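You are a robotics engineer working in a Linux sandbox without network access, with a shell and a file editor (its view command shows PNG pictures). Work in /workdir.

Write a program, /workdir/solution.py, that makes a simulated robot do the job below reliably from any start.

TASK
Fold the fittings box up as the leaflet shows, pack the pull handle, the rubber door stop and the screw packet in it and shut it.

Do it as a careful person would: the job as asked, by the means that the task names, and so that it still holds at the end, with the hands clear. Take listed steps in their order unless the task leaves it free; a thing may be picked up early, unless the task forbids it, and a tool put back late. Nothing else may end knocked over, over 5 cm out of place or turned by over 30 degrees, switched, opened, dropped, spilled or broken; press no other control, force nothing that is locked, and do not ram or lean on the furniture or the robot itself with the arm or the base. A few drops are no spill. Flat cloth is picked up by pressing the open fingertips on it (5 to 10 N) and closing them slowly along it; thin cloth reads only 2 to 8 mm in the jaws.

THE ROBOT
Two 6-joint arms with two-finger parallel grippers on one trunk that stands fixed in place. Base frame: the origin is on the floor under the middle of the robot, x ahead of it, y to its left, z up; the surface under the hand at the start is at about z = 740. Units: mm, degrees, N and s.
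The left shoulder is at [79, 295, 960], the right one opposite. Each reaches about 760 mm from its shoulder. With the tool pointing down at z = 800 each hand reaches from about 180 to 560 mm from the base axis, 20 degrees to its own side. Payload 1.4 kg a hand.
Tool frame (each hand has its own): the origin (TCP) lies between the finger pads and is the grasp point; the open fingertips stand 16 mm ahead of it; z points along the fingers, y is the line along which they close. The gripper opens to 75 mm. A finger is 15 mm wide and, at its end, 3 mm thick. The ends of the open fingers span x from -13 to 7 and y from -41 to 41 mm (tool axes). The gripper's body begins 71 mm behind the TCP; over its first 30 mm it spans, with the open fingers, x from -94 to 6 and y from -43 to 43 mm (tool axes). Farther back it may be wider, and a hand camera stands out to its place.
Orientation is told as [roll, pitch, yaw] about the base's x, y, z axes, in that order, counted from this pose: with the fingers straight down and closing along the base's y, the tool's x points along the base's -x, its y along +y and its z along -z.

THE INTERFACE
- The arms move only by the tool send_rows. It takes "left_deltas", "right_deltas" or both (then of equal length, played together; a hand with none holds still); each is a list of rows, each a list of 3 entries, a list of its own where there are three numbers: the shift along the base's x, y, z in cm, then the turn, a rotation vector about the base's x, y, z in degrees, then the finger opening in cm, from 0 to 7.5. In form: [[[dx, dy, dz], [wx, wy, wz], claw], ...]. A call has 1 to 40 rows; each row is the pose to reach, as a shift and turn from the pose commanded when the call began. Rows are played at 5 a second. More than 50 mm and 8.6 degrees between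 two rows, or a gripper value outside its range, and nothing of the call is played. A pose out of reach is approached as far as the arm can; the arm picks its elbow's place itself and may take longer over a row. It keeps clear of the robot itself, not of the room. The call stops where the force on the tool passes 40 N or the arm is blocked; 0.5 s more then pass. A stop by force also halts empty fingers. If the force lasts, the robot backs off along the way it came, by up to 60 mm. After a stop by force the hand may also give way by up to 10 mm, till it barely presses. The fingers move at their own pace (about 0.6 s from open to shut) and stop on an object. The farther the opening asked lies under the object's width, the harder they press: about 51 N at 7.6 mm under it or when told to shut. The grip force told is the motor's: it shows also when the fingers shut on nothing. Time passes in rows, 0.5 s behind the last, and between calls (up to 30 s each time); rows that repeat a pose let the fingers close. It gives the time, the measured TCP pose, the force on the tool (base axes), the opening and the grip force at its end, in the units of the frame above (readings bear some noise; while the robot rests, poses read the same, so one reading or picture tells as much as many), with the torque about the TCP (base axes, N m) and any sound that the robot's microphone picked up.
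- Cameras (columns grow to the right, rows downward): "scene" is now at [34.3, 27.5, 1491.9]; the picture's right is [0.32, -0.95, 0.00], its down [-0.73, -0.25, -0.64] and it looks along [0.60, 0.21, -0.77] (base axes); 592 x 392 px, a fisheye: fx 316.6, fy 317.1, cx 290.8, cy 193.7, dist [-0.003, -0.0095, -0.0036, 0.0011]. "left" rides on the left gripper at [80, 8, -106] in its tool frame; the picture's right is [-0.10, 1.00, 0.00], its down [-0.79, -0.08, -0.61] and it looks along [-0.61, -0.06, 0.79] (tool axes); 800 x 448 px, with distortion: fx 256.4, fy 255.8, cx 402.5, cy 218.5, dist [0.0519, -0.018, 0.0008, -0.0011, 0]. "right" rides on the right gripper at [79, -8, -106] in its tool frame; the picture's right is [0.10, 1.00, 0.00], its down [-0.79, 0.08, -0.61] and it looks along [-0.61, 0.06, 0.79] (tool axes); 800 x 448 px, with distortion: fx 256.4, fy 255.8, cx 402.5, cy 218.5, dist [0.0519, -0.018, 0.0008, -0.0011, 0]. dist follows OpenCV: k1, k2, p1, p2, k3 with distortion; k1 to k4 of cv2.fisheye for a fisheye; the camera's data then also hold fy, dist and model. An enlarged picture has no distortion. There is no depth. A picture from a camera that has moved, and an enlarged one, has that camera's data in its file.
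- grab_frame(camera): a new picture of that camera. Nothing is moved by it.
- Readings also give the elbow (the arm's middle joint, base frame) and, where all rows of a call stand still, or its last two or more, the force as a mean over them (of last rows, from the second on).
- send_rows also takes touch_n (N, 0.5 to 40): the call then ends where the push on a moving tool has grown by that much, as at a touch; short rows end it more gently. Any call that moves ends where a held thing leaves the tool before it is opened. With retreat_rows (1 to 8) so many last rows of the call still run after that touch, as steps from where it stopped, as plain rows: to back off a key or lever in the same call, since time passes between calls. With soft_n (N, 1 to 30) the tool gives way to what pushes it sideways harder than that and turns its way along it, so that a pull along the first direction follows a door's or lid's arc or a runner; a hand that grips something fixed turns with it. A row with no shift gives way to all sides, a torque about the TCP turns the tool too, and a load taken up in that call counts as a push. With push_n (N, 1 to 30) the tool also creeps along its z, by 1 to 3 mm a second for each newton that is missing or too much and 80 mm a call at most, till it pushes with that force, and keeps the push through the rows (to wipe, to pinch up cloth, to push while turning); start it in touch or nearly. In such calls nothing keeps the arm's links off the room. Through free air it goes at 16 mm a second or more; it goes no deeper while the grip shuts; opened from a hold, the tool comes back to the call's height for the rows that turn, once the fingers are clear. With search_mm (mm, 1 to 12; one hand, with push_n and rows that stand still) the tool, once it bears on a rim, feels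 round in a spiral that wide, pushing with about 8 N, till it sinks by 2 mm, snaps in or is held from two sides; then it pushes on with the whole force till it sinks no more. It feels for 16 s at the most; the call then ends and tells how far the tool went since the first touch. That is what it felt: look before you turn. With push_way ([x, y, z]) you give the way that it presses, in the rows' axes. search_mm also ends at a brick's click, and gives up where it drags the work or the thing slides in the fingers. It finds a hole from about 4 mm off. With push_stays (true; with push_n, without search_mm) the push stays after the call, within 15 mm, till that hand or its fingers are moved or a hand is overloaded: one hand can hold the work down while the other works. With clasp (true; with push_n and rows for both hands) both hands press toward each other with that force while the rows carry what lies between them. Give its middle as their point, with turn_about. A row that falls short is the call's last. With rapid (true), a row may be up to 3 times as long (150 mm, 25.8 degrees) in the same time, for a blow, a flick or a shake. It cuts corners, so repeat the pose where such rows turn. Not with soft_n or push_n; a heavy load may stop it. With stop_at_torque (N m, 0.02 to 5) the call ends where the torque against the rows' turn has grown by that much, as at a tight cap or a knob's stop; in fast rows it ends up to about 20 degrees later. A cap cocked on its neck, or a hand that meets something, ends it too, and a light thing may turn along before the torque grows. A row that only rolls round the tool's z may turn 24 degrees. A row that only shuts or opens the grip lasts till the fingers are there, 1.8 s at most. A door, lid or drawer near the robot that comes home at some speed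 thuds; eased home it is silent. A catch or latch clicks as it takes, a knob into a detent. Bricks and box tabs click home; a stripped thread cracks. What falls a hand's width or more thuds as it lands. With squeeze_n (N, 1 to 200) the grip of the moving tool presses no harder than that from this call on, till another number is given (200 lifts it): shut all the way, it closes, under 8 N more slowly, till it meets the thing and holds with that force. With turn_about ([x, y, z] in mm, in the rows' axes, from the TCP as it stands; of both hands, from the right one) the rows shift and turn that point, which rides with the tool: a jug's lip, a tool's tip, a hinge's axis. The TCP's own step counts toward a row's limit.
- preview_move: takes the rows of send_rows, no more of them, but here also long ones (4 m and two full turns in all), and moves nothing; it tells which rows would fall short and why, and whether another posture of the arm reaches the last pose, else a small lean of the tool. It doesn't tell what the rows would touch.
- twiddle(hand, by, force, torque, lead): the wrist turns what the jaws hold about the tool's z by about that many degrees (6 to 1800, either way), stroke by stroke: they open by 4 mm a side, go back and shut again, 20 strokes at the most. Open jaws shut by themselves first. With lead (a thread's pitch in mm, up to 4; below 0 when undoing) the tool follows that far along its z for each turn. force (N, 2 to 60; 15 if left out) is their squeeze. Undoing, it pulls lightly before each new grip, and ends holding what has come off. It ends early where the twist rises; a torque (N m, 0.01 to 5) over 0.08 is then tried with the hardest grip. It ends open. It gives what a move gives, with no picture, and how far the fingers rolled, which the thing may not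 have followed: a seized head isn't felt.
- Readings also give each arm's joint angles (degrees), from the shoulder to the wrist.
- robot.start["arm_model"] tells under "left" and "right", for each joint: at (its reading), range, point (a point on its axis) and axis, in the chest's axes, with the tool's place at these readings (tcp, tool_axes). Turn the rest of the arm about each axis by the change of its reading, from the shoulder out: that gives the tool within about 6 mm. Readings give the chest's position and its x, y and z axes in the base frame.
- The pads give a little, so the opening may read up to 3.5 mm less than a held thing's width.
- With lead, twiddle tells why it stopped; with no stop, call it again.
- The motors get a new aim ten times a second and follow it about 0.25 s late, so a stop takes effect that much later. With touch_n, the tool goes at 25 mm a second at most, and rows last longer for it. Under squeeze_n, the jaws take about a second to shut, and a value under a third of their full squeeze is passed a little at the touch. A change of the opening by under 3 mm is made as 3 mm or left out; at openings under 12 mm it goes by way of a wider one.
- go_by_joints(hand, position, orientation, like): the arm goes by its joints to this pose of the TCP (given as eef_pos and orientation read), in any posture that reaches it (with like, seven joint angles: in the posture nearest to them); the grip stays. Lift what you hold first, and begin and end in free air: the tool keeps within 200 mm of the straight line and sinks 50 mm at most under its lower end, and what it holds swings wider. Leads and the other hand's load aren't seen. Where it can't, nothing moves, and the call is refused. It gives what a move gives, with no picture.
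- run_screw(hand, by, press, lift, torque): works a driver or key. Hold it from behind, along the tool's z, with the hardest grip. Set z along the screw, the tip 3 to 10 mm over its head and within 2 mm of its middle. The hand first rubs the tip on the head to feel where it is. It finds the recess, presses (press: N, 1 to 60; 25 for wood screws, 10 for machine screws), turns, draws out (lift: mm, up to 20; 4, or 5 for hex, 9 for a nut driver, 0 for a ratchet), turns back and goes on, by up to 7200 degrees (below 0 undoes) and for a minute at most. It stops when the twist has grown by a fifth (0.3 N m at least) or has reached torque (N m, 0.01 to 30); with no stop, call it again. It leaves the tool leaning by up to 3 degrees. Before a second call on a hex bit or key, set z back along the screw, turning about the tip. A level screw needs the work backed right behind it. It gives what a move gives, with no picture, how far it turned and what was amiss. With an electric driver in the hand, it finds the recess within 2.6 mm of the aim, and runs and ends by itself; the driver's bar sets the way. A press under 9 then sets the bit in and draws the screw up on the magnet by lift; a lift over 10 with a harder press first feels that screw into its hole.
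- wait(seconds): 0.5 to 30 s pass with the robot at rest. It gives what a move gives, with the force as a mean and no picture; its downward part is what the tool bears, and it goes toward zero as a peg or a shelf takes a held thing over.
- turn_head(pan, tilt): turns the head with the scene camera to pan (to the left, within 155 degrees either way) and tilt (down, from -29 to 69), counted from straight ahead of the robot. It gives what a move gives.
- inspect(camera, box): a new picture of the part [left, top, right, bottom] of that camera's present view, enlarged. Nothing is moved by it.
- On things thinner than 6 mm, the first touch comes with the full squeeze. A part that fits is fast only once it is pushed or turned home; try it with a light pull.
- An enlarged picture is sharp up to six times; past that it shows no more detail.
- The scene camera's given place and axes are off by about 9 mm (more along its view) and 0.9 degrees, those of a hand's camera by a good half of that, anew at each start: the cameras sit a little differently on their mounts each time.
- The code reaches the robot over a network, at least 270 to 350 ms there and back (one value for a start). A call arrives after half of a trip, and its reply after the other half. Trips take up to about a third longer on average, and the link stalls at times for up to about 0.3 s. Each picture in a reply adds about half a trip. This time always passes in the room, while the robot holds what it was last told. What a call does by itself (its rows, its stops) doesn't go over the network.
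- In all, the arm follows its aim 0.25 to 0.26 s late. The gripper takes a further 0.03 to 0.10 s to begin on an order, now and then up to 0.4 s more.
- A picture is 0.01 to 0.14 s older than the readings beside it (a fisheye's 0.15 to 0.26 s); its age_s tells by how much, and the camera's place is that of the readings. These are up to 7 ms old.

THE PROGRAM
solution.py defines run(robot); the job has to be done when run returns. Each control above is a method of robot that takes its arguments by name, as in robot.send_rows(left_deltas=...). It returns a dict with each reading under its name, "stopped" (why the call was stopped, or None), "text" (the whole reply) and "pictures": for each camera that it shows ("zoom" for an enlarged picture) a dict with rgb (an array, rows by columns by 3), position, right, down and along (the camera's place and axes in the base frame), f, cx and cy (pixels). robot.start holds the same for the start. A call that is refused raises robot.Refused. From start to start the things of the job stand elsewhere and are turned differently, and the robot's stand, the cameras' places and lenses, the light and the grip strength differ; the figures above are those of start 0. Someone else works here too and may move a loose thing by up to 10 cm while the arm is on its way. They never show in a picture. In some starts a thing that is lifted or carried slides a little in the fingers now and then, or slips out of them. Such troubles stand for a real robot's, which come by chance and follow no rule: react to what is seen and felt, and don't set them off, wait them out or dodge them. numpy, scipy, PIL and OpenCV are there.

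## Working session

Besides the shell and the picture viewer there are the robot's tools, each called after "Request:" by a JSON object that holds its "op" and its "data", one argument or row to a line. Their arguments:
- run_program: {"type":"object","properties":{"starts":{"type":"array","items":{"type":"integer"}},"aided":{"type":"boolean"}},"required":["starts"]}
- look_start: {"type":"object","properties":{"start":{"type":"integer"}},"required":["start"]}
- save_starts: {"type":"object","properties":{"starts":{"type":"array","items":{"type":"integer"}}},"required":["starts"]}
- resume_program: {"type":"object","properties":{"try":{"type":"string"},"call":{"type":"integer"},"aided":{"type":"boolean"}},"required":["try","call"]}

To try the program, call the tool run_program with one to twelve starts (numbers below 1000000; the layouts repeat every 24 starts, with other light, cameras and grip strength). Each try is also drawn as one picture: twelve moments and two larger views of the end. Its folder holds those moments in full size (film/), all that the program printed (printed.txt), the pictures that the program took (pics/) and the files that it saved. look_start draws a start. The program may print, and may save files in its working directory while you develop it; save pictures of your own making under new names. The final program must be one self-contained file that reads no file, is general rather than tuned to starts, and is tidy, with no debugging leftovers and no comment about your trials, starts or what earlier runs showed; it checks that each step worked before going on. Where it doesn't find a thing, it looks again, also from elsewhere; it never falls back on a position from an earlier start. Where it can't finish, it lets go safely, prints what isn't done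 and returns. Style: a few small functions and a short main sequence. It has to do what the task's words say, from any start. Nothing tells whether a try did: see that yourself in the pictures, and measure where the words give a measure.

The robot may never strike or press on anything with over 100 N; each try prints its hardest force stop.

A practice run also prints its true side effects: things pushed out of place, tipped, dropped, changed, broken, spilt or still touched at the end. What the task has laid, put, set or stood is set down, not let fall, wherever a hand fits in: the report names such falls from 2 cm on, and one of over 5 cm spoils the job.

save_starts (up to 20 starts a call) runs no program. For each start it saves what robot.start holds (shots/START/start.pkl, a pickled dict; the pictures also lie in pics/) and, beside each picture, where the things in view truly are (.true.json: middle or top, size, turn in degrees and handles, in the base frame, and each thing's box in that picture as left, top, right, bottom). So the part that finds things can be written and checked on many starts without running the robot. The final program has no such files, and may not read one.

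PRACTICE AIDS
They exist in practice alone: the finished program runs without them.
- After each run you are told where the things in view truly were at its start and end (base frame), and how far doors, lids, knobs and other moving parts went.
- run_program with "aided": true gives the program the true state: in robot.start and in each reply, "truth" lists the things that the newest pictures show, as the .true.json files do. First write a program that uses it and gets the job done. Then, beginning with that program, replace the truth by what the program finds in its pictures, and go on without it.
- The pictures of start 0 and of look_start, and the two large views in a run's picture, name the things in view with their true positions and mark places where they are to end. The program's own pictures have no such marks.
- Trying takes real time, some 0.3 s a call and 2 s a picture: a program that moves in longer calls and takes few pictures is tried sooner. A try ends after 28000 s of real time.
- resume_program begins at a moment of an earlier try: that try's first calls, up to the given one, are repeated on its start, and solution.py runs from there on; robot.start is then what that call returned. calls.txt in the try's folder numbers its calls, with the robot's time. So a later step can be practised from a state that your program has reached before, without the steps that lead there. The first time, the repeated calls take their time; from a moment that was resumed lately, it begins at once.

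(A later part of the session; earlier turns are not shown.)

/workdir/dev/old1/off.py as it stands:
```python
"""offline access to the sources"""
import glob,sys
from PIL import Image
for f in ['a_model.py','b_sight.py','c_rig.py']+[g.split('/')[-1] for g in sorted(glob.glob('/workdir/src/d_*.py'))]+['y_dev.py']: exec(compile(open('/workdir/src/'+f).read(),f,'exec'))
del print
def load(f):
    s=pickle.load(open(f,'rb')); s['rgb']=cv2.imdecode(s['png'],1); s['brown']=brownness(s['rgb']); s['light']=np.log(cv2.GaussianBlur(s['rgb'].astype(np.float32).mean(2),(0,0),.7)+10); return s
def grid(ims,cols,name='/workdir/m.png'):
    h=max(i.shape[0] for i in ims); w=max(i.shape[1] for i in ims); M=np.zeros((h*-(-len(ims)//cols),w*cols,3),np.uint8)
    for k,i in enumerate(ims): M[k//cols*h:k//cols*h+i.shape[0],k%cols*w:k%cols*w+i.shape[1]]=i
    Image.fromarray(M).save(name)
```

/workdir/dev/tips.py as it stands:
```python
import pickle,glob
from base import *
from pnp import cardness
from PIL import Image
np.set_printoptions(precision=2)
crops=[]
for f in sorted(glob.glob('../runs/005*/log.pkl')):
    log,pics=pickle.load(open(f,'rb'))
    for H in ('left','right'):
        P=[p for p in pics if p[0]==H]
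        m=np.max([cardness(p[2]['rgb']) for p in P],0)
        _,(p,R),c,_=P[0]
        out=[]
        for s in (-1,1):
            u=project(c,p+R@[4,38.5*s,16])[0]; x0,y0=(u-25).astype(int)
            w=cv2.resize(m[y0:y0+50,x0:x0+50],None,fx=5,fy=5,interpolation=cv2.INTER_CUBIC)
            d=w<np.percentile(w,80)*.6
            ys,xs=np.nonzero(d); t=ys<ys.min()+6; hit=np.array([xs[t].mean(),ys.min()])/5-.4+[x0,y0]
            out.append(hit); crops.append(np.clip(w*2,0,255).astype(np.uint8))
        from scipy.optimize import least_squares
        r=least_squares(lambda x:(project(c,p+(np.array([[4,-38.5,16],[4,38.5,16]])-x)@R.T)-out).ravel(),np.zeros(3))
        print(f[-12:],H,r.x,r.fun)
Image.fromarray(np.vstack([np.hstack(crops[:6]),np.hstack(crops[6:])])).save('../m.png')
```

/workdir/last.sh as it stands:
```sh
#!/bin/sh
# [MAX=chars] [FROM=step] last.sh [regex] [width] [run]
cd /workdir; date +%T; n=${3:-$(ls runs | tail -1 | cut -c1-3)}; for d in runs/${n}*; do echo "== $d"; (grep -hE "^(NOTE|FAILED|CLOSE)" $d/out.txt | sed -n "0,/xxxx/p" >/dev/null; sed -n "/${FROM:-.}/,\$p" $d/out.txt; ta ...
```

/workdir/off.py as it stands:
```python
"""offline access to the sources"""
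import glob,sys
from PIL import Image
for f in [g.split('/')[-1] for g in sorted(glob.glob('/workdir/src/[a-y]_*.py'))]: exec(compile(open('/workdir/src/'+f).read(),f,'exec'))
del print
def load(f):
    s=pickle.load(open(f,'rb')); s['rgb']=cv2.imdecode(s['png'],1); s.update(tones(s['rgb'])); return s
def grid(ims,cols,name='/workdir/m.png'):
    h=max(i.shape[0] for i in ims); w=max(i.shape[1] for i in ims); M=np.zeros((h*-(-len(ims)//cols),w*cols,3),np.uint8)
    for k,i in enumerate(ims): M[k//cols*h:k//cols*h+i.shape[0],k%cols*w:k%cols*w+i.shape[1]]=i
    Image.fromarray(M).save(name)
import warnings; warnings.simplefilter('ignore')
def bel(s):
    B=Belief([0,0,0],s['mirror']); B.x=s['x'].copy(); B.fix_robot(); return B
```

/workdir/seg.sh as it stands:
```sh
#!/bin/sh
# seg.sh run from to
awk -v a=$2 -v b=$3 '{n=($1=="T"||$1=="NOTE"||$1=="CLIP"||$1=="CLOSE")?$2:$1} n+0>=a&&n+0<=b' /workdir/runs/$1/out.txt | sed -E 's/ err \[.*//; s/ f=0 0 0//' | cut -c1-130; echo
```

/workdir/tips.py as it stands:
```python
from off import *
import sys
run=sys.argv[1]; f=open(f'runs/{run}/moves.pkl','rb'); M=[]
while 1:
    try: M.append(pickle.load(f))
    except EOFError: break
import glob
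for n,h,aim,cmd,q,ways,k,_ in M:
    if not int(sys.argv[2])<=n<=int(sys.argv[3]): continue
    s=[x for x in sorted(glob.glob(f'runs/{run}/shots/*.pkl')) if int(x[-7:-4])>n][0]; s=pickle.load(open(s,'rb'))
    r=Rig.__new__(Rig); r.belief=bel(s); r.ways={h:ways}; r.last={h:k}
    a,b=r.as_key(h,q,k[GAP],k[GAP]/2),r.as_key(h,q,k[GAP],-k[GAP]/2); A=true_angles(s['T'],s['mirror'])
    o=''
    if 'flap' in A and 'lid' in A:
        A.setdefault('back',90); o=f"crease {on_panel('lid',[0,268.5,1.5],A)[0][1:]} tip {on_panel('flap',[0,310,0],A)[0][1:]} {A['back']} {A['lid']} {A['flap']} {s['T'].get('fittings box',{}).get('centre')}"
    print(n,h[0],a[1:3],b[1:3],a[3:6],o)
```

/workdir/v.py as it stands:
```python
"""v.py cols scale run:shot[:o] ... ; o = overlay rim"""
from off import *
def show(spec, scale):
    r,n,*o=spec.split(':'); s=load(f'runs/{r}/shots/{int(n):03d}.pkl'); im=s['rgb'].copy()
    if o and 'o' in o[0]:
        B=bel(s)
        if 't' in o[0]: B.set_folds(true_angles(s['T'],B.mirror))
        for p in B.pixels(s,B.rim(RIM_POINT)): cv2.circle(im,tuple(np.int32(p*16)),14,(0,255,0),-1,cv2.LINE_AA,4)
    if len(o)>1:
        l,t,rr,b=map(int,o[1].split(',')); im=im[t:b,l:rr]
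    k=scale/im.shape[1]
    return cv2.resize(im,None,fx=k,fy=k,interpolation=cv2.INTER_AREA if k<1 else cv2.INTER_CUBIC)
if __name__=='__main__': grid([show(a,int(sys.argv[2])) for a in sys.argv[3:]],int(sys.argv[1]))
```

Request:
{"op": "run_program", "data": {
  "starts": [4,7,9,10],
  "aided": true
}}

```text
start 4: the program ran to its end; ended at 1079 s after 404 calls; force stops 0; side effects: none; picture: runs/069_start4/film.png
truly, at the start (base frame, mm): fittings box middle [369.0, 29.0, 741.0], turned 156.0 degrees; pull handle middle [519.0, 348.0, 750.0], turned -47.0 degrees; fittings box inside top [368.0, 28.0, 743.0], turned 156.0 degrees; rubber door stop middle [329.0, 322.0, 750.0], turned -165.0 degrees; screw packet middle [448.0, -376.0, 750.0], turned -45.0 degrees; fittings box back wall middle [327.0, -63.0, 741.0], turned to -0.0 degrees (shut 90.0, open 0.0); fittings box lid middle [288.0, -151.0, 741.0], turned to 0.0 degrees (shut 90.0, open 0.0); hanger screw middle [370.0, 503.0, 762.0], turned 0.0 degrees; hanger screw middle [370.0, 478.0, 762.0], turned 0.0 degrees; hanger screw middle [370.0, 528.0, 762.0], turned 0.0 degrees; hanger screw middle [370.0, 453.0, 762.0], turned 0.0 degrees; hub cap middle [300.0, 605.0, 745.0], turned 0.0 degrees; electric cross screwdriver middle [484.0, 470.0, 899.0], turned -90.0 degrees; screw block middle [370.0, 490.0, 750.0], turned -90.0 degrees; fittings box left lid wing middle [392.0, -201.0, 741.0], turned to 0.0 degrees (shut 90.0, open 0.0); fittings box left back ear middle [442.0, -114.0, 741.0], turned to 0.0 degrees (shut 90.0, open 0.0)
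truly, at the end (base frame, mm): fittings box middle [393.0, 87.0, 741.0], turned 178.0 degrees; pull handle middle [388.0, 48.0, 753.0], turned -1.0 degrees; fittings box inside top [393.0, 85.0, 743.0], turned 178.0 degrees; rubber door stop middle [339.0, 105.0, 753.0], turned 178.0 degrees; screw packet middle [409.0, 104.0, 753.0], turned -94.0 degrees; electric cross screwdriver middle [484.0, 470.0, 899.0], turned -90.0 degrees; hanger screw middle [370.0, 453.0, 762.0], turned 0.0 degrees; screw block middle [370.0, 490.0, 750.0], turned -90.0 degrees; electric cross screwdriver shaft middle [485.0, 470.0, 795.0], turned to -0.0 degrees (shut 0.0, open 360.0); tool block middle [485.0, 470.0, 775.0], turned -90.0 degrees; nylon wheel middle [300.0, 730.0, 745.0], turned -90.0 degrees; fittings box wall top middle [395.0, 160.0, 791.0], turned to 87.2 degrees (shut 90.0, open 0.0); fittings box front wall middle [395.0, 163.0, 766.0], turned to 89.4 degrees (shut 90.0, open 0.0); fittings box inner wall middle [395.0, 156.0, 767.0], turned to 91.9 degrees (shut 90.0, open 0.0); fittings box right side middle [291.0, 89.0, 766.0], turned to 89.5 degrees (shut 90.0, open 0.0)
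truly, parts that move: fittings box back wall turns from 90 (shut) to 0 (open) degrees: -0 at the start, -0.1 to 90.5 on the way, 85.2 at the end; fittings box lid turns from 90 (shut) to 0 (open) degrees: 0 at the start, -0.2 to 84.5 on the way, 47.4 at the end; fittings box left lid wing turns from 90 (shut) to 0 (open) degrees: 0 at the start, 0 to 172 on the way, 89.9 at the end; fittings box left back ear turns from 90 (shut) to 0 (open) degrees: 0 at the start, -9.7 to 165.1 on the way, 89.2 at the end; way bar (green end pushed in: it drives in; red: o slides from -5 (shut) to 5 (open) mm: 5 at the start, 5 to 5 on the way, 5 at the end; electric cross screwdriver shaft turns from 0 (shut) to 360 (open) degrees: -0 at the start, -0 to -0 on the way, -0 at the end; fittings box lid flap turns from 90 (shut) to 0 (open) degrees: 0 at the start, 0 to 107.6 on the way, 63.3 at the end; fittings box right front ear turns from 90 (shut) to 0 (open) degrees: -0 at the start, -12.1 to 140.4 on the way, 89.6 at the end

start 7: the program ran to its end; ended at 1162 s after 422 calls; force stops 0; side effects: none; picture: runs/069_start7/film.png
truly, at the start (base frame, mm): fittings box middle [442.0, -135.0, 741.0], turned 19.0 degrees; pull handle middle [642.0, 202.0, 750.0], turned 2.0 degrees; fittings box inside top [441.0, -134.0, 743.0], turned 19.0 degrees; rubber door stop middle [462.0, 342.0, 750.0], turned -117.0 degrees; screw packet middle [674.0, -352.0, 750.0], turned -164.0 degrees; fittings box lid flap middle [348.0, 138.0, 741.0], turned to 0.0 degrees (shut 90.0, open 0.0); fittings box lid middle [378.0, 51.0, 741.0], turned to -0.0 degrees (shut 90.0, open 0.0); fittings box left lid wing middle [267.0, 16.0, 741.0], turned to 0.0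 degrees (shut 90.0, open 0.0); fittings box right lid wing middle [486.0, 92.0, 741.0], turned to 0.0 degrees (shut 90.0, open 0.0); fittings box back wall middle [409.0, -40.0, 741.0], turned to -0.0 degrees (shut 90.0, open 0.0); fittings box left side middle [322.0, -176.0, 741.0], turned to 0.0 degrees (shut 90.0, open 0.0); fittings box left back ear middle [290.0, -81.0, 741.0], turned to 0.0 degrees (shut 90.0, open 0.0); fittings box left front ear middle [356.0, -273.0, 741.0], turned to -0.0 degrees (shut 90.0, open 0.0); fittings box right back ear middle [528.0, 1.0, 741.0], turned to 0.0 degrees (shut 90.0, open 0.0); fittings box front wall middle [475.0, -231.0, 741.0], turned to -0.0 degrees (shut 90.0, open 0.0); fittings box wall top middle [484.0, -258.0, 741.0], turned to -0.0 degrees (shut 90.0, open 0.0)
truly, at the end (base frame, mm): fittings box middle [398.0, -86.0, 741.0], turned 0.0 degrees; pull handle middle [399.0, -41.0, 753.0], turned 0.0 degrees; fittings box inside top [398.0, -85.0, 743.0], turned 0.0 degrees; rubber door stop middle [345.0, -95.0, 753.0], turned -117.0 degrees; screw packet middle [419.0, -115.0, 753.0], turned 154.0 degrees; hanger screw middle [470.0, 478.0, 762.0], turned 0.0 degrees; hanger screw middle [470.0, 453.0, 762.0], turned 0.0 degrees; hanger screw middle [470.0, 503.0, 762.0], turned 0.0 degrees; hanger screw middle [470.0, 528.0, 762.0], turned 0.0 degrees; screw block middle [470.0, 490.0, 750.0], turned -90.0 degrees; electric cross screwdriver middle [584.0, 470.0, 899.0], turned -90.0 degrees; electric cross screwdriver shaft middle [585.0, 470.0, 795.0], turned to -0.0 degrees (shut 0.0, open 360.0); nylon wheel middle [400.0, 730.0, 745.0], turned -90.0 degrees; fittings box wall top middle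 [399.0, -160.0, 791.0], turned to 88.5 degrees (shut 90.0, open 0.0); tool block middle [585.0, 470.0, 775.0], turned -90.0 degrees; fittings box front wall middle [399.0, -163.0, 766.0], turned to 89.4 degrees (shut 90.0, open 0.0)
truly, parts that move: fittings box lid flap turns from 90 (shut) to 0 (open) degrees: 0 at the start, 0 to 107.6 on the way, 61.9 at the end; fittings box lid turns from 90 (shut) to 0 (open) degrees: -0 at the start, -0.8 to 85.5 on the way, 48.2 at the end; fittings box left lid wing turns from 90 (shut) to 0 (open) degrees: 0 at the start, 0 to 168.5 on the way, 88.3 at the end; fittings box right lid wing turns from 90 (shut) to 0 (open) degrees: 0 at the start, 0 to 166.7 on the way, 87.5 at the end; fittings box back wall turns from 90 (shut) to 0 (open) degrees: -0 at the start, -0.4 to 90.5 on the way, 48.6 at the end; fittings box left side turns from 90 (shut) to 0 (open) degrees: 0 at the start, 0 to 142.2 on the way, 89.3 at the end; fittings box left back ear turns from 90 (shut) to 0 (open) degrees: 0 at the start, -16.1 to 163.6 on the way, 89.2 at the end; fittings box left front ear turns from 90 (shut) to 0 (open) degrees: -0 at the start, -16.1 to 137.7 on the way, 89.6 at the end

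start 9: the program ran to its end; ended at 537 s after 205 calls; force stops 0; side effects: none; picture: runs/069_start9/film.png
truly, at the start (base frame, mm): fittings box middle [441.0, -26.0, 741.0], turned 14.0 degrees; pull handle middle [314.0, 316.0, 750.0], turned 60.0 degrees; fittings box inside top [440.0, -24.0, 743.0], turned 14.0 degrees; rubber door stop middle [454.0, 457.0, 750.0], turned -16.0 degrees; screw packet middle [500.0, -251.0, 750.0], turned 124.0 degrees; fittings box lid flap middle [370.0, 254.0, 741.0], turned to 0.0 degrees (shut 90.0, open 0.0); fittings box lid middle [392.0, 165.0, 741.0], turned to 0.0 degrees (shut 90.0, open 0.0); fittings box left lid wing middle [279.0, 140.0, 741.0], turned to 0.0 degrees (shut 90.0, open 0.0); fittings box back wall middle [416.0, 72.0, 741.0], turned to -0.0 degrees (shut 90.0, open 0.0); fittings box right lid wing middle [503.0, 197.0, 741.0], turned to 0.0 degrees (shut 90.0, open 0.0); fittings box left back ear middle [294.0, 41.0, 741.0], turned to 0.0 degrees (shut 90.0, open 0.0); fittings box left side middle [318.0, -57.0, 741.0], turned to 0.0 degrees (shut 90.0, open 0.0); fittings box left front ear middle [344.0, -156.0, 741.0], turned to -0.0 degrees (shut 90.0, open 0.0); fittings box right back ear middle [538.0, 103.0, 741.0], turned to 0.0 degrees (shut 90.0, open 0.0); fittings box front wall middle [466.0, -124.0, 741.0], turned to -0.0 degrees (shut 90.0, open 0.0); fittings box wall top middle [472.0, -151.0, 741.0], turned to -0.0 degrees (shut 90.0, open 0.0)
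truly, at the end (base frame, mm): fittings box middle [389.0, -85.0, 742.0], turned 1.0 degrees; pull handle middle [364.0, 315.0, 750.0], turned 0.0 degrees; fittings box inside top [389.0, -83.0, 743.0], turned 1.0 degrees; rubber door stop middle [454.0, 457.0, 750.0], turned -16.0 degrees; screw packet middle [520.0, -297.0, 750.0], turned -179.0 degrees; hanger screw middle [420.0, 553.0, 762.0], turned 0.0 degrees; hanger screw middle [420.0, 578.0, 762.0], turned 0.0 degrees; electric cross screwdriver middle [534.0, 570.0, 899.0], turned -90.0 degrees; hanger screw middle [420.0, 603.0, 762.0], turned 0.0 degrees; screw block middle [420.0, 590.0, 750.0], turned -90.0 degrees; hanger screw middle [420.0, 628.0, 762.0], turned 0.0 degrees; electric cross screwdriver shaft middle [535.0, 570.0, 795.0], turned to -0.0 degrees (shut 0.0, open 360.0); fittings box wall top middle [391.0, -197.0, 778.0], turned to 54.5 degrees (shut 90.0, open 0.0); fittings box inner wall middle [391.0, -179.0, 799.0], turned to 37.9 degrees (shut 90.0, open 0.0); fittings box left front ear middle [310.0, -167.0, 773.0], turned to 75.4 degrees (shut 90.0, open 0.0); tool block middle [535.0, 570.0, 775.0], turned -90.0 degrees
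truly, parts that move: fittings box lid flap turns from 90 (shut) to 0 (open) degrees: 0 at the start, 0 to 0.1 on the way, 0.1 at the end; fittings box lid turns from 90 (shut) to 0 (open) degrees: 0 at the start, -0.4 to 0 on the way, -0 at the end; fittings box left lid wing turns from 90 (shut) to 0 (open) degrees: 0 at the start, 0 to 0.1 on the way, 0.1 at the end; fittings box back wall turns from 90 (shut) to 0 (open) degrees: -0 at the start, -0 to 1.3 on the way, -0 at the end; fittings box right lid wing turns from 90 (shut) to 0 (open) degrees: 0 at the start, 0 to 0 on the way, 0 at the end; fittings box left back ear turns from 90 (shut) to 0 (open) degrees: 0 at the start, -11.3 to 162.9 on the way, 87.9 at the end; fittings box left side turns from 90 (shut) to 0 (open) degrees: 0 at the start, 0 to 140.5 on the way, 74.1 at the end; fittings box left front ear turns from 90 (shut) to 0 (open) degrees: -0 at the start, -11.4 to 140.2 on the way, 75.4 at the end

start 10: the program ran to its end; ended at 1127 s after 413 calls; force stops 0; side effects: none; picture: runs/069_start10/film.png
truly, at the start (base frame, mm): fittings box middle [383.0, -77.0, 741.0], turned -162.0 degrees; pull handle middle [435.0, 369.0, 750.0], turned -20.0 degrees; fittings box inside top [384.0, -78.0, 743.0], turned -162.0 degrees; rubber door stop middle [229.0, 414.0, 750.0], turned 108.0 degrees; fittings box right side middle [263.0, -115.0, 741.0], turned to 0.0 degrees (shut 90.0, open 0.0); fittings box right back ear middle [294.0, -211.0, 741.0], turned to 0.0 degrees (shut 90.0, open 0.0); fittings box back wall middle [414.0, -173.0, 741.0], turned to -0.0 degrees (shut 90.0, open 0.0); fittings box right front ear middle [232.0, -17.0, 741.0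], turned to -0.0 degrees (shut 90.0, open 0.0); fittings box front wall middle [352.0, 20.0, 741.0], turned to -0.0 degrees (shut 90.0, open 0.0); fittings box wall top middle [344.0, 46.0, 741.0], turned to -0.0 degrees (shut 90.0, open 0.0); fittings box inner wall middle [336.0, 73.0, 741.0], turned to -0.0 degrees (shut 90.0, open 0.0); fittings box right lid wing middle [334.0, -303.0, 741.0], turned to 0.0 degrees (shut 90.0, open 0.0); fittings box left side middle [503.0, -38.0, 741.0], turned to 0.0 degrees (shut 90.0, open 0.0); fittings box lid middle [443.0, -265.0, 741.0], turned to 0.0 degrees (shut 90.0, open 0.0); fittings box left back ear middle [534.0, -134.0, 741.0], turned to 0.0 degrees (shut 90.0, open 0.0); fittings box left front ear middle [472.0, 59.0, 741.0], turned to -0.0 degrees (shut 90.0, open 0.0)
truly, at the end (base frame, mm): fittings box middle [399.0, 90.0, 741.0], turned -177.0 degrees; pull handle middle [396.0, 46.0, 753.0], turned 0.0 degrees; fittings box inside top [399.0, 88.0, 743.0], turned -177.0 degrees; rubber door stop middle [347.0, 103.0, 753.0], turned 171.0 degrees; screw packet middle [416.0, 103.0, 753.0], turned 94.0 degrees; electric cross screwdriver middle [484.0, 520.0, 899.0], turned -90.0 degrees; screw block middle [370.0, 540.0, 750.0], turned -90.0 degrees; tool block middle [485.0, 520.0, 775.0], turned -90.0 degrees; fittings box wall top middle [395.0, 163.0, 791.0], turned to 84.8 degrees (shut 90.0, open 0.0); fittings box front wall middle [394.0, 166.0, 766.0], turned to 89.4 degrees (shut 90.0, open 0.0); fittings box inner wall middle [395.0, 159.0, 767.0], turned to 94.3 degrees (shut 90.0, open 0.0)
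truly, parts that move: fittings box right side turns from 90 (shut) to 0 (open) degrees: 0 at the start, 0 to 140.2 on the way, 89.3 at the end; fittings box right back ear turns from 90 (shut) to 0 (open) degrees: 0 at the start, -11 to 164.3 on the way, 89.2 at the end; fittings box back wall turns from 90 (shut) to 0 (open) degrees: -0 at the start, -0.1 to 90.5 on the way, 48 at the end; fittings box right front ear turns from 90 (shut) to 0 (open) degrees: -0 at the start, -11 to 138 on the way, 89.6 at the end; fittings box front wall turns from 90 (shut) to 0 (open) degrees: -0 at the start, -0.1 to 92.4 on the way, 89.4 at the end; fittings box wall top turns from 90 (shut) to 0 (open) degrees: -0 at the start, -0.1 to 97.7 on the way, 84.8 at the end; fittings box inner wall turns from 90 (shut) to 0 (open) degrees: -0 at the start, -0.1 to 107.5 on the way, 94.3 at the end; fittings box right lid wing turns from 90 (shut) to 0 (open) degrees: 0 at the start, 0 to 170.8 on the way, 88.3 at the end
```

```bash
cd /workdir; for s in 4 7 10; do echo == $s; sed -n '/POINT pack/,$p' runs/069_start$s/out.txt | grep -vE '^[0-9]' | sed -E 's/ err \[.*//; s/^ *T //; s/=//g' | cut -c1-150 | tr '\n' ';'; echo; done; MAX=3500 FROM="POINT fold_front_ears" ./last.sh '^[^0-9]' 150 069_start9
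```

```text
== 4
CHECKPOINT pack 303 t814;306 top82 | saw  fit 0.98;309 inner96 back90 lid58 ;314 lid61 ;316 flap55 ;318 back86 lid69 flap78 ;CLOSE 319 20;320 lid72 flap106 ;322 lid81 ;324 lid74 ;CLOSE 325 10;326  ;CLOSE 327 19;328 lid84 ;CLOSE 329 20;330 lid75 flap102 fw90 ;335 lid46 flap61 | saw back45 lid51(46) flap54(61) fit 0.87;FAILED 335 the lid is not shut ;337  | saw  fit 0.99;340 top85 inner94 back48 y93 | saw  fit 0.98;343 back81 lid60 nbe97 ;348 back84 lid68 nbe89 y95 ;350  ;352 lid70 flap85 ;CLOSE 353 21;354 flap108 ;356 back86 lid80 ;358 lid74 ;CLOSE 359 13;360  ;CLOSE 361 12;362 lid84 ;CLOSE 363 8;364 lid76 flap104 tilt3 ;369 lid47 flap63 x393 y91 tilt0 | saw back45 lid51(47) flap54(63) fit 0.99;FAILED 369 the lid is not shut ;371  | saw  fit 0.99;374 top87 inner92 back48 | saw  fit 0.98;377 back83 lid66 fs90 fw93 ;382 lid68 ;384 y93 ;386 lid71 flap86 fw91 ;388 flap107 ;390 back86 lid81 y91 ;392 lid72 ;CLOSE 393 12;394 lid75 ;CLOSE 395 16;396 lid84 ;CLOSE 397 16;398 lid74 flap105 ;403 lid47 flap63 y87 | saw back48 lid48 flap54(63) fit 0.98;FAILED 403 the lid is not shut ;GAVE UP the lid is not shut;
== 7
CHECKPOINT pack 306 t836;309 back33 | saw  fit 0.93;312 back90 lid57 nbe90 ;317 lid61 ;319 flap53 ;321 back88 lid67 flap81 ;CLOSE 322 15;323 back86 lid70 flap107 ;325 lid80 ;CLOSE 326 22;327 lid73 ;CLOSE 328 15;329 lid75 ;CLOSE 330 19;331 lid84 ;CLOSE 332 9;333 lid74 flap104 ;338 back48 lid46 flap61 x399 y-102 | saw back45 lid51(46) flap52(61) fit 0.83;FAILED 338 the lid is not shut ;340  | saw  fit 0.94;345  | saw  fit 0.93;350  | saw  fit 0.93;355 x397 y-92 yaw-1 | saw  fit 0.94;358 nbe88 | saw  fit 0.93;361 back82 lid61 nbe91 ;366 back84 lid69 y-95 ;368  ;370 lid72 flap80 ;CLOSE 371 16;372 flap106 ;374 back86 lid82 ;CLOSE 375 24;376 lid74 flap104 ;CLOSE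 377 16;378 lid77 ;CLOSE 379 23;380 lid86 y-92 ;CLOSE 381 17;382 lid77 flap100 ;387 back48 lid48 flap62 | saw back45(48) lid54(48) flap52(62) fit 0.92;FAILED 387 the lid is not shut ;389  | saw  fit 0.93;392 nbe88 | saw  fit 0.92;395 back83 lid66 ;400 lid69 y-94 ;402  ;404 lid71 flap81 ;CLOSE 405 3;406 flap107 ;CLOSE 407 16;408 back86 lid81 ;CLOSE 409 17;410 lid73 ;CLOSE 411 25;412 lid76 y-92 ;CLOSE 413 24;414 lid85 ;CLOSE 415 14;416 lid74 flap104 ;421 back49 lid48 flap62 y-86 | saw back45(49) lid54(48) flap52(62) fit 0.94;FAILED 421 the lid is not shut ;GAVE UP the lid is not shut;
== 10
CHECKPOINT pack 312 t852;315 top83 back34 | saw  fit 0.91;318 inner95 back90 lid58 fbe90 nbe90 ;323 lid60 ;325 flap56 ;327 back89 lid65 flap80 ;CLOSE 328 7;329 back86 lid69 flap108 ;CLOSE 330 22;331 lid80 ;CLOSE 332 15;333 lid72 flap106 ;CLOSE 334 12;335 lid75 y93 ;CLOSE 336 12;337 lid84 ;CLOSE 338 5;339 lid74 flap102 y91 ;344 back48 lid45 flap63 | saw back48 lid45 flap52(63) fit 0.87;FAILED 344 the lid is not shut ;346  | saw  fit 0.93;349 nbe88 | saw  fit 0.90;352 back80 lid60 nbe95 ;357 back84 lid67 nbe89 y93 ;359  ;361 flap88 ;CLOSE 362 17;363 lid69 flap112 ;CLOSE 364 24;365 back86 lid79 ;CLOSE 366 19;367 lid71 flap108 ;CLOSE 368 16;369 lid74 ;CLOSE 370 19;371 lid82 y91 ;CLOSE 372 7;373 lid73 flap105 ;378 back48 lid46 flap65 | saw back45 lid51(46) flap52(65) fit 0.91;FAILED 378 the lid is not shut ;380  | saw  fit 0.94;383  | saw  fit 0.90;386 back82 lid62 ;391 back84 lid67 y93 ;393  ;395 flap91 ;CLOSE 396 11;397 lid70 flap112 ;CLOSE 398 25;399 back86 lid79 ;CLOSE 400 18;401 lid72 flap108 ;CLOSE 402 19;403 lid74 ;CLOSE 404 17;405 lid82 y91 ;CLOSE 406 11;407 lid72 flap106 ;412 back48 lid46 flap65 | saw back45 lid51(46) flap52(65) fit 0.95;FAILED 412 the lid is not shut ;GAVE UP the lid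 is not shut;
20:46:54
== runs/069_start9
@ fold_front_ears 151 t413;163 front89 top9 inner26 ffe92 ns69 nfe92 ;166 front44 top1 inner15 ffe75 nfe75 | saw front40(44) top14(1) inner6(15);170 top12 inner5 y-85 ;172 front47 top71 inner20 ;176 front43 top38 inner11 | saw front48(43) top28(38) inner12;179 front87 top61 inner28 fs80 ffe120 ns80 nfe123 ;181 front81 top64 inner25 fs82 ffe96 nfe100 ;183 front90 top98 inner42 fs90 ffe91 ns90 nfe91 ;185 inner59 ffe90 ;187 top94 inner67 x397 y-88 ;189 top91 inner70 ;192 front50 top54 inner38 fs77 ns74 nfe75 | saw front48 top70(54) inner30(38) ns68(74) fs72(77) nfe78 ffe74;FAILED 192 the front wall's tabs are not in their slots ;FAILED 202 the box is not to be seen in the shape it should have ;LOOKFAIL the box is not to be seen in the shape it should have;FAILED 205 the box is not to be seen in the shape it should have ;LOOKFAIL the box is not to be seen in the shape it should have;GAVE UP the box is not to be seen in the shape it should have;
```

```bash
cd /workdir; python3 tips.py 069_start4 317 323 | grep ' l '; python3 tips.py 069_start7 320 326 | grep ' r '; python3 tips.py 069_start10 326 332 | grep ' l ';  python3 tips.py 069_start10 360 364 | grep ' l '; ./seg.sh 069_start9 176 205
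```

```text
317 l [ 9.7 84.7] [-63.9  93.1] [180.4  -0.2  -6.5] crease [-50.8 109.1] tip [-76.4  76.3] 86.5 69.3 78.3 [392.0, 95.0, 741.0]
319 l [19.9 78.8] [-53.7  86. ] [180.1   0.1  -5.6] crease [-50.5 106.9] tip [-57.   65.9] 85.0 71.7 106.3 [392.0, 95.0, 741.0]
321 l [15.7 68.2] [-58.   61.9] [180.1   0.1   4.9] crease [-59.5  82.6] tip [-58.6  41.1] 86.2 80.8 106.3 [392.0, 95.0, 741.0]
323 l [17.5 75.5] [-55.9  85.1] [180.3  -1.   -7.5] crease [-52.5 102.1] tip [-58.6  61. ] 85.1 73.7 104.9 [392.0, 95.0, 743.0]
320 r [12.9 86.7] [-60.8  93.3] [180.1  -0.1  -5.2] crease [-51.3 111. ] tip [-75.7  77.4] 88.0 67.0 81.0 [398.0, -104.0, 741.0]
322 r [23.6 79.8] [-50.1  86. ] [179.8  -0.2  -4.9] crease [-50.6 108.8] tip [-56.9  67.8] 86.1 69.8 107.4 [398.0, -104.0, 741.0]
324 r [19.5 69. ] [-54.1  61.7] [179.8  -0.1   5.7] crease [-59.3  83.4] tip [-57.7  41.9] 86.2 80.5 107.6 [398.0, -104.0, 741.0]
326 r [20.4 75.5] [-53.1  84.2] [179.9  -0.9  -6.7] crease [-51.3 104.6] tip [-57.3  63.5] 84.9 72.8 106.1 [398.0, -104.0, 741.0]
326 l [ 9.3 86.4] [-64.2  94.4] [180.1  -0.2  -6.2] crease [-50.5 113.9] tip [-76.   81.2] 88.7 65.0 80.4 [398.0, 90.0, 741.0]
328 l [21.1 77.5] [-52.6  84.5] [179.8  -0.2  -5.4] crease [-49.4 110.6] tip [-55.6  69.6] 85.7 69.4 108.4 [398.0, 90.0, 741.0]
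330 l [17.1 67.6] [-56.7  61.1] [179.9  -0.3   5.1] crease [-58.6  86. ] tip [-57.   44.5] 86.1 79.5 108.6 [398.0, 90.0, 741.0]
332 l [17.5 72.6] [-55.8  82.5] [180.4  -0.8  -7.7] crease [-51.  105.6] tip [-57.4  64.5] 84.9 72.4 105.8 [399.0, 90.0, 741.0]
360 l [12.3 85.4] [-61.3  92.8] [179.9  -0.5  -5.7] crease [-45.7 115.4] tip [-66.9  79.8] 84.1 68.8 88.4 [399.0, 93.0, 741.0]
362 l [22.4 79.7] [-51.3  86.1] [179.6  -0.4  -5. ] crease [-46.5 113.9] tip [-51.6  72.7] 84.2 69.4 111.5 [399.0, 92.0, 741.0]
364 l [16.5 68.8] [-57.2  62.2] [180.   -0.8   5.1] crease [-57.7  88.7] tip [-55.6  47.2] 85.9 78.6 110.5 [399.0, 92.0, 741.0]
   T 176 front=43 top=38 inner=11 | saw front=48(43) top=28(38) inner=12 fit 0.90
177 r at=-10 -132 66 o=180 0 0 d=-1 2 -1 F=-2 1 -2 g=66
178 r at=-10 -57 41 o=180 0 0 d=2 12 14 f=0 -2 -8 F=1 -4 -17 g=66
   T 179 front=87 top=61 inner=28 fs=80 ffe=120 ns=80 nfe=123 
180 r at=-10 -43 61 o=180 0 0 d=1 -4 -1 f=0 0 -2 F=1 0 -1 g=66
   T 181 front=81 top=64 inner=25 fs=82 ffe=96 nfe=100 
182 r at=-10 -49 31 o=180 0 0 d=1 0 -8 f=0 -2 -9 F=-1 -2 -6 g=66
   T 183 front=90 top=98 inner=42 fs=90 ffe=91 ns=90 nfe=91 
184 r at=-10 -56 22 o=180 0 0 d=1 -2 -4 f=0 -5 -4 F=0 -5 -7 g=66
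   T 185 inner=59 ffe=90 
186 r at=-10 -71 22 o=180 0 0 d=1 15 -1 f=0 -4 -2 F=-5 -5 2 g=19
   T 187 top=94 inner=67 x=397 y=-88 
188 r at=-10 -73 17 o=180 0 0 d=1 2 5 F=5 5 -3 g=18
   T 189 top=91 inner=70 
190 r at=-10 -73 17 o=180 0 0 d=0 5 3 F=-1 -1 -4 g=36
191 r at=0 -205 115 o=180 0 0 d=1 -2 -1 F=0 -1 2 g=36
   T 192 front=50 top=54 inner=38 fs=77 ns=74 nfe=75 | saw front=48 top=70(54) inner=30(38) ns=68(74) fs=72(77) nfe=78 ffe=74 fit 
193 l at=0 335 115 o=180 0 0 d=-1 2 -1 F=0 0 2 g=0
194 l at=-147 562 250 o=179 0 0 d=-1 3 0 F=3 4 3 g=0
194 r at=-165 -378 250 o=179 0 0 d=0 2 -1 F=2 -2 2 g=36
   T 195  | saw  fit 0.81
196 r at=-38 -45 23 o=179 0 0 d=-1 0 -1 F=-1 1 -2 g=0
196 l at=-34 195 23 o=179 0 0 d=0 -3 0 F=0 0 -2 g=0
197 r at=-52 -41 3 o=179 0 0 d=-10 -2 -1 f=-4 1 -6 F=-7 -1 -5 g=0
197 l at=-45 199 3 o=179 0 0 d=-5 4 0 f=-4 1 -6 F=-7 2 -5 g=0
198 r at=-52 -41 93 o=179 0 0 d=2 -2 -3 F=0 -1 2 g=0
198 l at=-45 199 93 o=179 0 0 d=2 -1 0 F=-2 0 3 g=0
199 l at=-148 561 250 o=179 0 0 d=4 2 -1 F=3 3 3 g=0
199 r at=-163 -379 250 o=179 0 0 d=1 2 -2 F=3 -2 2 g=0
```

```bash
cd /workdir; for s in 4 7 10; do echo == $s; sed -n '1,/POINT pack/p' runs/069_start$s/out.txt | grep -vE '^[0-9]' | sed -E 's/ err \[.*//; s/ fit (0\.[789].|1.00)//; s/CHECKPOINT/@/; s/=//g; s/^ *T [0-9]+ +\| saw *$//; s/^ *T //' | grep . | tr -s ' ' | cut -c1-150 | tr '\n' ';'; echo; done
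```

```text
== 4
shares [0.85, 0.84, 0.85, 0.9, 0.9, 0.79, 0.84, 0.86, 0.88, 0.84, 0.85, 0.84] [ 6.7 0.9 -0.5];@ calibrate 25 t52;26 x369 y29 yaw-24 | saw ; found 29 pull [525, 344, 135] 0.93/0.82 e7 rubb [336, 321, 0] 0.89/0.36 e7 scre [453, -376, 138] 0.58/0.24 e5; near rubber 0.70 [-1. 3. -0.];PICK 34 rubber door stop cost 22 pitch 12 gap 35; found 43 rubb [299, 315, 0] 0.87/0.36 e7;@ clear_table 43 t89;50 x389 y75 yaw-10 | saw ;55 x387 y81 yaw-6 | saw ;60 y83 yaw-4 | saw ;@ place_box 65 t161;78 fs9 yaw-2 | saw fs6(9);89 fs76 | saw fs76;99 ns74 y85 | saw ns72;@ fold_sides 100 t264;104 | saw nbe0;113 ns71 nbe89 | saw ns70 nbe88;114 | saw fbe2;123 fs73 fbe89 | saw fs74 fbe88;@ fold_back_ears 124 t332;128 | saw nfe0;137 ns69 nfe77 | saw ns68 nfe78;138 | saw ffe-2;147 fs70 | saw fs72 ffe74;@ fold_front_ears 148 t401;160 front86 top9 inner26 ffe88 nfe88 x389 y87 ;163 front43 top1 inner15 ffe75 nfe77 | saw front36(43) top21(1) inner9(15);167 top6 inner17 ;169 top73 inner22 ;173 top38 inner10 | saw front48(42) top28(38) inner12;176 front87 top70 inner28 fs88 ffe121 ns88 nfe125 ;178 front84 top64 inner25 fs82 ffe98 ns82 nfe103 ;180 front90 top98 inner46 fs90 ffe91 ns90 nfe91 ;182 inner60 ;184 top72 inner108 fs88 ns88 y91 ;186 ;NOTE 187 ['heard: click, click'];188 top80 inner100 ;191 | saw front90 top80 inner100 ns90 fs90 nfe90 ffe90;@ fold_front 192 t499;209 fw92 | saw fw92;223 nw89 | saw nw88;@ fold_wings 224 t595;238 flap51 x391 | saw flap54;@ fold_flap 239 t636;242 inner98 y93 | saw ;249 back15 | saw back12 lid3;255 back36 | saw back39 lid-3;@ raise_back 256 t689;258 y95 | saw ; found 261; near pull h 0.59 [ 1. 8. -1.];PICK 266 pull handle cost 24 pitch 12 gap 16; found 275 pull [395, 56, 0] 0.89/0.72 e8; near rubber 0.88 [-1. 5. 1.];PICK 280 rubber door stop cost 22 pitch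 12 gap 35; found 289 rubb [347, 112, 0] 0.91/0.36 e9; near screw 0.87 [ 0. -4. -0.];PICK 294 screw packet cost 36 pitch 12 gap 59; found 303 scre [417, 112, 84] 0.88/0.23 e9;@ pack 303 t814;
== 7
shares [0.98, 0.98, 0.98, 0.94, 0.89, 0.83, 0.84, 0.84, 0.86, 0.99, 0.99, 0.98] [-0.5 -1.3 -0.2];@ calibrate 25 t55;26 x442 y-135 yaw19 | saw ; found 29 pull [643, 202, 0] 0.91/0.65 e1 rubb [464, 341, 0] 0.88/0.41 e2 scre [672, -352, 18] 0.88/0.18 e2; near pull h 0.83 [-2. 2. -0.];PICK 34 pull handle cost 28 pitch 28 gap 16; found 43 pull [366, 290, 0] 0.84/0.65 e1; near screw 0.78 [5. 0. 1.];PICK 48 screw packet cost 51 pitch 36 gap 39; found 57 scre [422, -377, 0] 0.72/0.14 e2;@ clear_table 57 t126;62 x415 y-90 yaw9 | saw ;67 x408 y-81 yaw5 | saw ;72 x405 y-83 yaw3 | saw ;77 x395 | saw ;@ place_box 77 t198;95 fs76 yaw1 | saw fs76;106 ns77 nbe-4 | saw ns76;@ fold_sides 107 t287;110 nfe-4 | saw ;111 | saw nbe-4;120 ns74 nbe88 | saw ns72 nbe88;121 | saw fbe0;130 fs74 fbe89 | saw fs74 fbe88;@ fold_back_ears 131 t357;135 | saw nfe-2;144 ns71 nfe76 | saw ns70 nfe76;145 | saw ffe-2;154 fs71 | saw fs70 ffe74;@ fold_front_ears 155 t426;167 front88 top8 inner25 ffe90 nfe89 ;170 front43 top1 inner14 ffe74 nfe76 | saw front40(43) top14(1) inner6(14);174 front39 top5 ;176 front47 top70 inner22 ;180 front42 top37 inner11 | saw front48(42) top28(37) inner12;183 front85 top62 inner28 fs80 ffe119 ns80 nfe118 ;185 front81 top64 inner25 ffe103 nfe100 ;187 front90 top98 inner48 fs90 ffe90 ns90 nfe91 ;189 inner61 ;191 top76 inner104 x397 y-93 ;193 top78 inner102 ;NOTE 194 ['heard: click, click'];195 top82 inner99 ;198 | saw front90 top80 inner100 ns90 fs90 nfe90 ffe90;@ fold_front 199 t527;216 fw88 | saw fw88;226 nw89 | saw nw88;@ fold_wings 227 t612;230 top86 inner94 | saw ;241 flap54 | saw flap52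;@ fold_flap 242 t654;245 top88 inner91 y-97 | saw ;252 back16 flap51 | saw back18 lid-3;258 back37 x399 | saw back39 lid-3;@ raise_back 259 t707;261 x397 y-104 | saw ; found 264; near pull h 0.84 [-2. 6. -0.];PICK 269 pull handle cost 30 pitch 12 gap 16; found 278 pull [400, -58, 0] 0.90/0.65 e2; near rubber 0.79 [-2. 4. -0.];PICK 283 rubber door stop cost 19 pitch 12 gap 36; found 292 rubb [345, -114, 0] 0.90/0.41 e0; near screw 0.83 [ 1. -2. 0.];PICK 297 screw packet cost 31 pitch 12 gap 39; found 306 scre [410, -127, 0] 0.85/0.13 e2;@ pack 306 t836;
== 10
shares [0.98, 0.98, 0.97, 0.83, 0.93, 0.84, 0.87, 0.75, 0.81, 0.97, 0.97, 0.97] [-8.6 1. -0.6];@ calibrate 25 t53;26 x383 y-77 yaw18 | saw ; found 29 pull [428, 367, 159] 0.94/0.85 e7 rubb [222, 413, 0] 0.87/0.33 e7 scre [746, -300, 84] 0.88/0.26 e9; near screw 0.78 [7. 2. 4.];PICK 34 screw packet cost 79 pitch 50 gap 59; found 43 scre [542, -395, 90] 0.74/0.26 e11;@ clear_table 43 t92;50 x389 y43 yaw8 | saw ;55 x398 y77 yaw3 | saw ;@ place_box 55 t135;72 fs73 | saw fs72;82 ns74 | saw ns72;@ fold_sides 83 t224;87 | saw nbe0;96 ns72 nbe88 | saw ns70 nbe86;97 | saw fbe2;106 fs71 fbe88 | saw fs70 fbe86;@ fold_back_ears 107 t295;111 | saw nfe0;120 nfe76 | saw ns70 nfe78;121 | saw ffe2;130 fs68 | saw fs68 ffe78;@ fold_front_ears 131 t365;146 front82 top8 inner23 ffe86 ns69 nfe86 ;149 front41 top1 inner14 ffe77 nfe76 | saw front44 top7(1) inner3(14);153 front47 top4 inner5 ;155 top74 inner16 ;159 front41 top39 inner10 | saw front48(41) top28(39) inner12;162 front84 top63 inner26 fs78 ffe119 ns78 nfe118 ;164 front82 inner22 ffe108 nfe106 ;166 front92 inner28 fs85 ffe125 ns85 nfe122 ;168 front82 top65 inner23 fs81 ffe101 ns82 nfe98 ;170 front90 top98 inner39 fs90 ffe90 ns90 nfe91 ;172 inner60 ;174 top80 inner87 y81 ;176 top73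 inner107 ns88 ;NOTE 177 ['heard: click, click'];178 top81 inner99 ;181 | saw front90 top80 inner100 ns90 fs90 nfe90 ffe90;@ fold_front 182 t485;199 fw88 | saw fw88;209 nw90 | saw nw88;@ fold_wings 210 t571;224 inner97 flap51 | saw flap52;@ fold_flap 225 t613;235 back16 | saw back15 lid0;241 back37 | saw back39 lid-3;@ raise_back 242 t667;244 y90 | saw ; found 247; near pull h 0.90 [-3. 6. -1.];PICK 252 pull handle cost 10 pitch 12 gap 16; found 261 pull [390, 50, 3] 0.94/0.73 e7; near rubber 0.89 [-4. 8. 1.];NOTE 264 ["left hand out of reach, approached as far as the arm can: row 5 (row 5: the arm would meet the robot's body; short by 3.0 mm and 0.0 degree;CLIP 265 left [ 30.7 10.9 148.3 14.1 -13.1 -26.5];NOTE 265 ["left hand out of reach, approached as far as the arm can: row 1 (row 1: the arm would meet the robot's body; short by 5.0 mm and 1.0 degree;PICK 267 rubber door stop None; found 272; near rubber 0.88 [-6. 8. 1.];NOTE 275 ["left hand out of reach, approached as far as the arm can: row 5 (row 5: the arm would meet the robot's body; short by 5.0 mm and 0.0 degree;CLIP 276 left [ 30.6 9.5 148.9 14.5 -12.7 -26.4];NOTE 276 ["left hand out of reach, approached as far as the arm can: row 1 (row 1: the arm would meet the robot's body; short by 4.0 mm and 1.0 degree;PICK 278 rubber door stop None; found 283; near rubber 0.75 [-5. 5. -1.];CLIP 286 left [ 24. 2.8 150.9 24.3 -0.7 85.2];CLIP 287 left [ 24. 12.3 153.4 14.7 0.5 84.8];PICK 288 rubber door stop cost 104 pitch 0 gap 36; found 297 rubb [340, 102, 0] 0.91/0.35 e6; near screw 0.80 [ 5. -1. 1.];PICK 303 screw packet cost 31 pitch 12 gap 59; found 312 pull [390, 45, 0] 0.95/0.83 e6 scre [410, 102, 90] 0.88/0.09 e5;@ pack 312 t852;
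```

```bash
cd /workdir; python3 v.py 2 700 069_start9:189 069_start9:195:o 069_start9:200:o 069_start9:202:o; grep -n "19[25] " runs/069_start9/out.txt | grep " T" | cut -c1-220
```

```text
199:   T 192 front=50 top=54 inner=38 fs=77 ns=74 nfe=75 | saw front=48 top=70(54) inner=30(38) ns=68(74) fs=72(77) nfe=78 ffe=74 fit 0.98 err [10.9 -1.9  0.1]
204:   T 195  | saw  fit 0.81 err [ 9.9 -1.2 -0.1]
```

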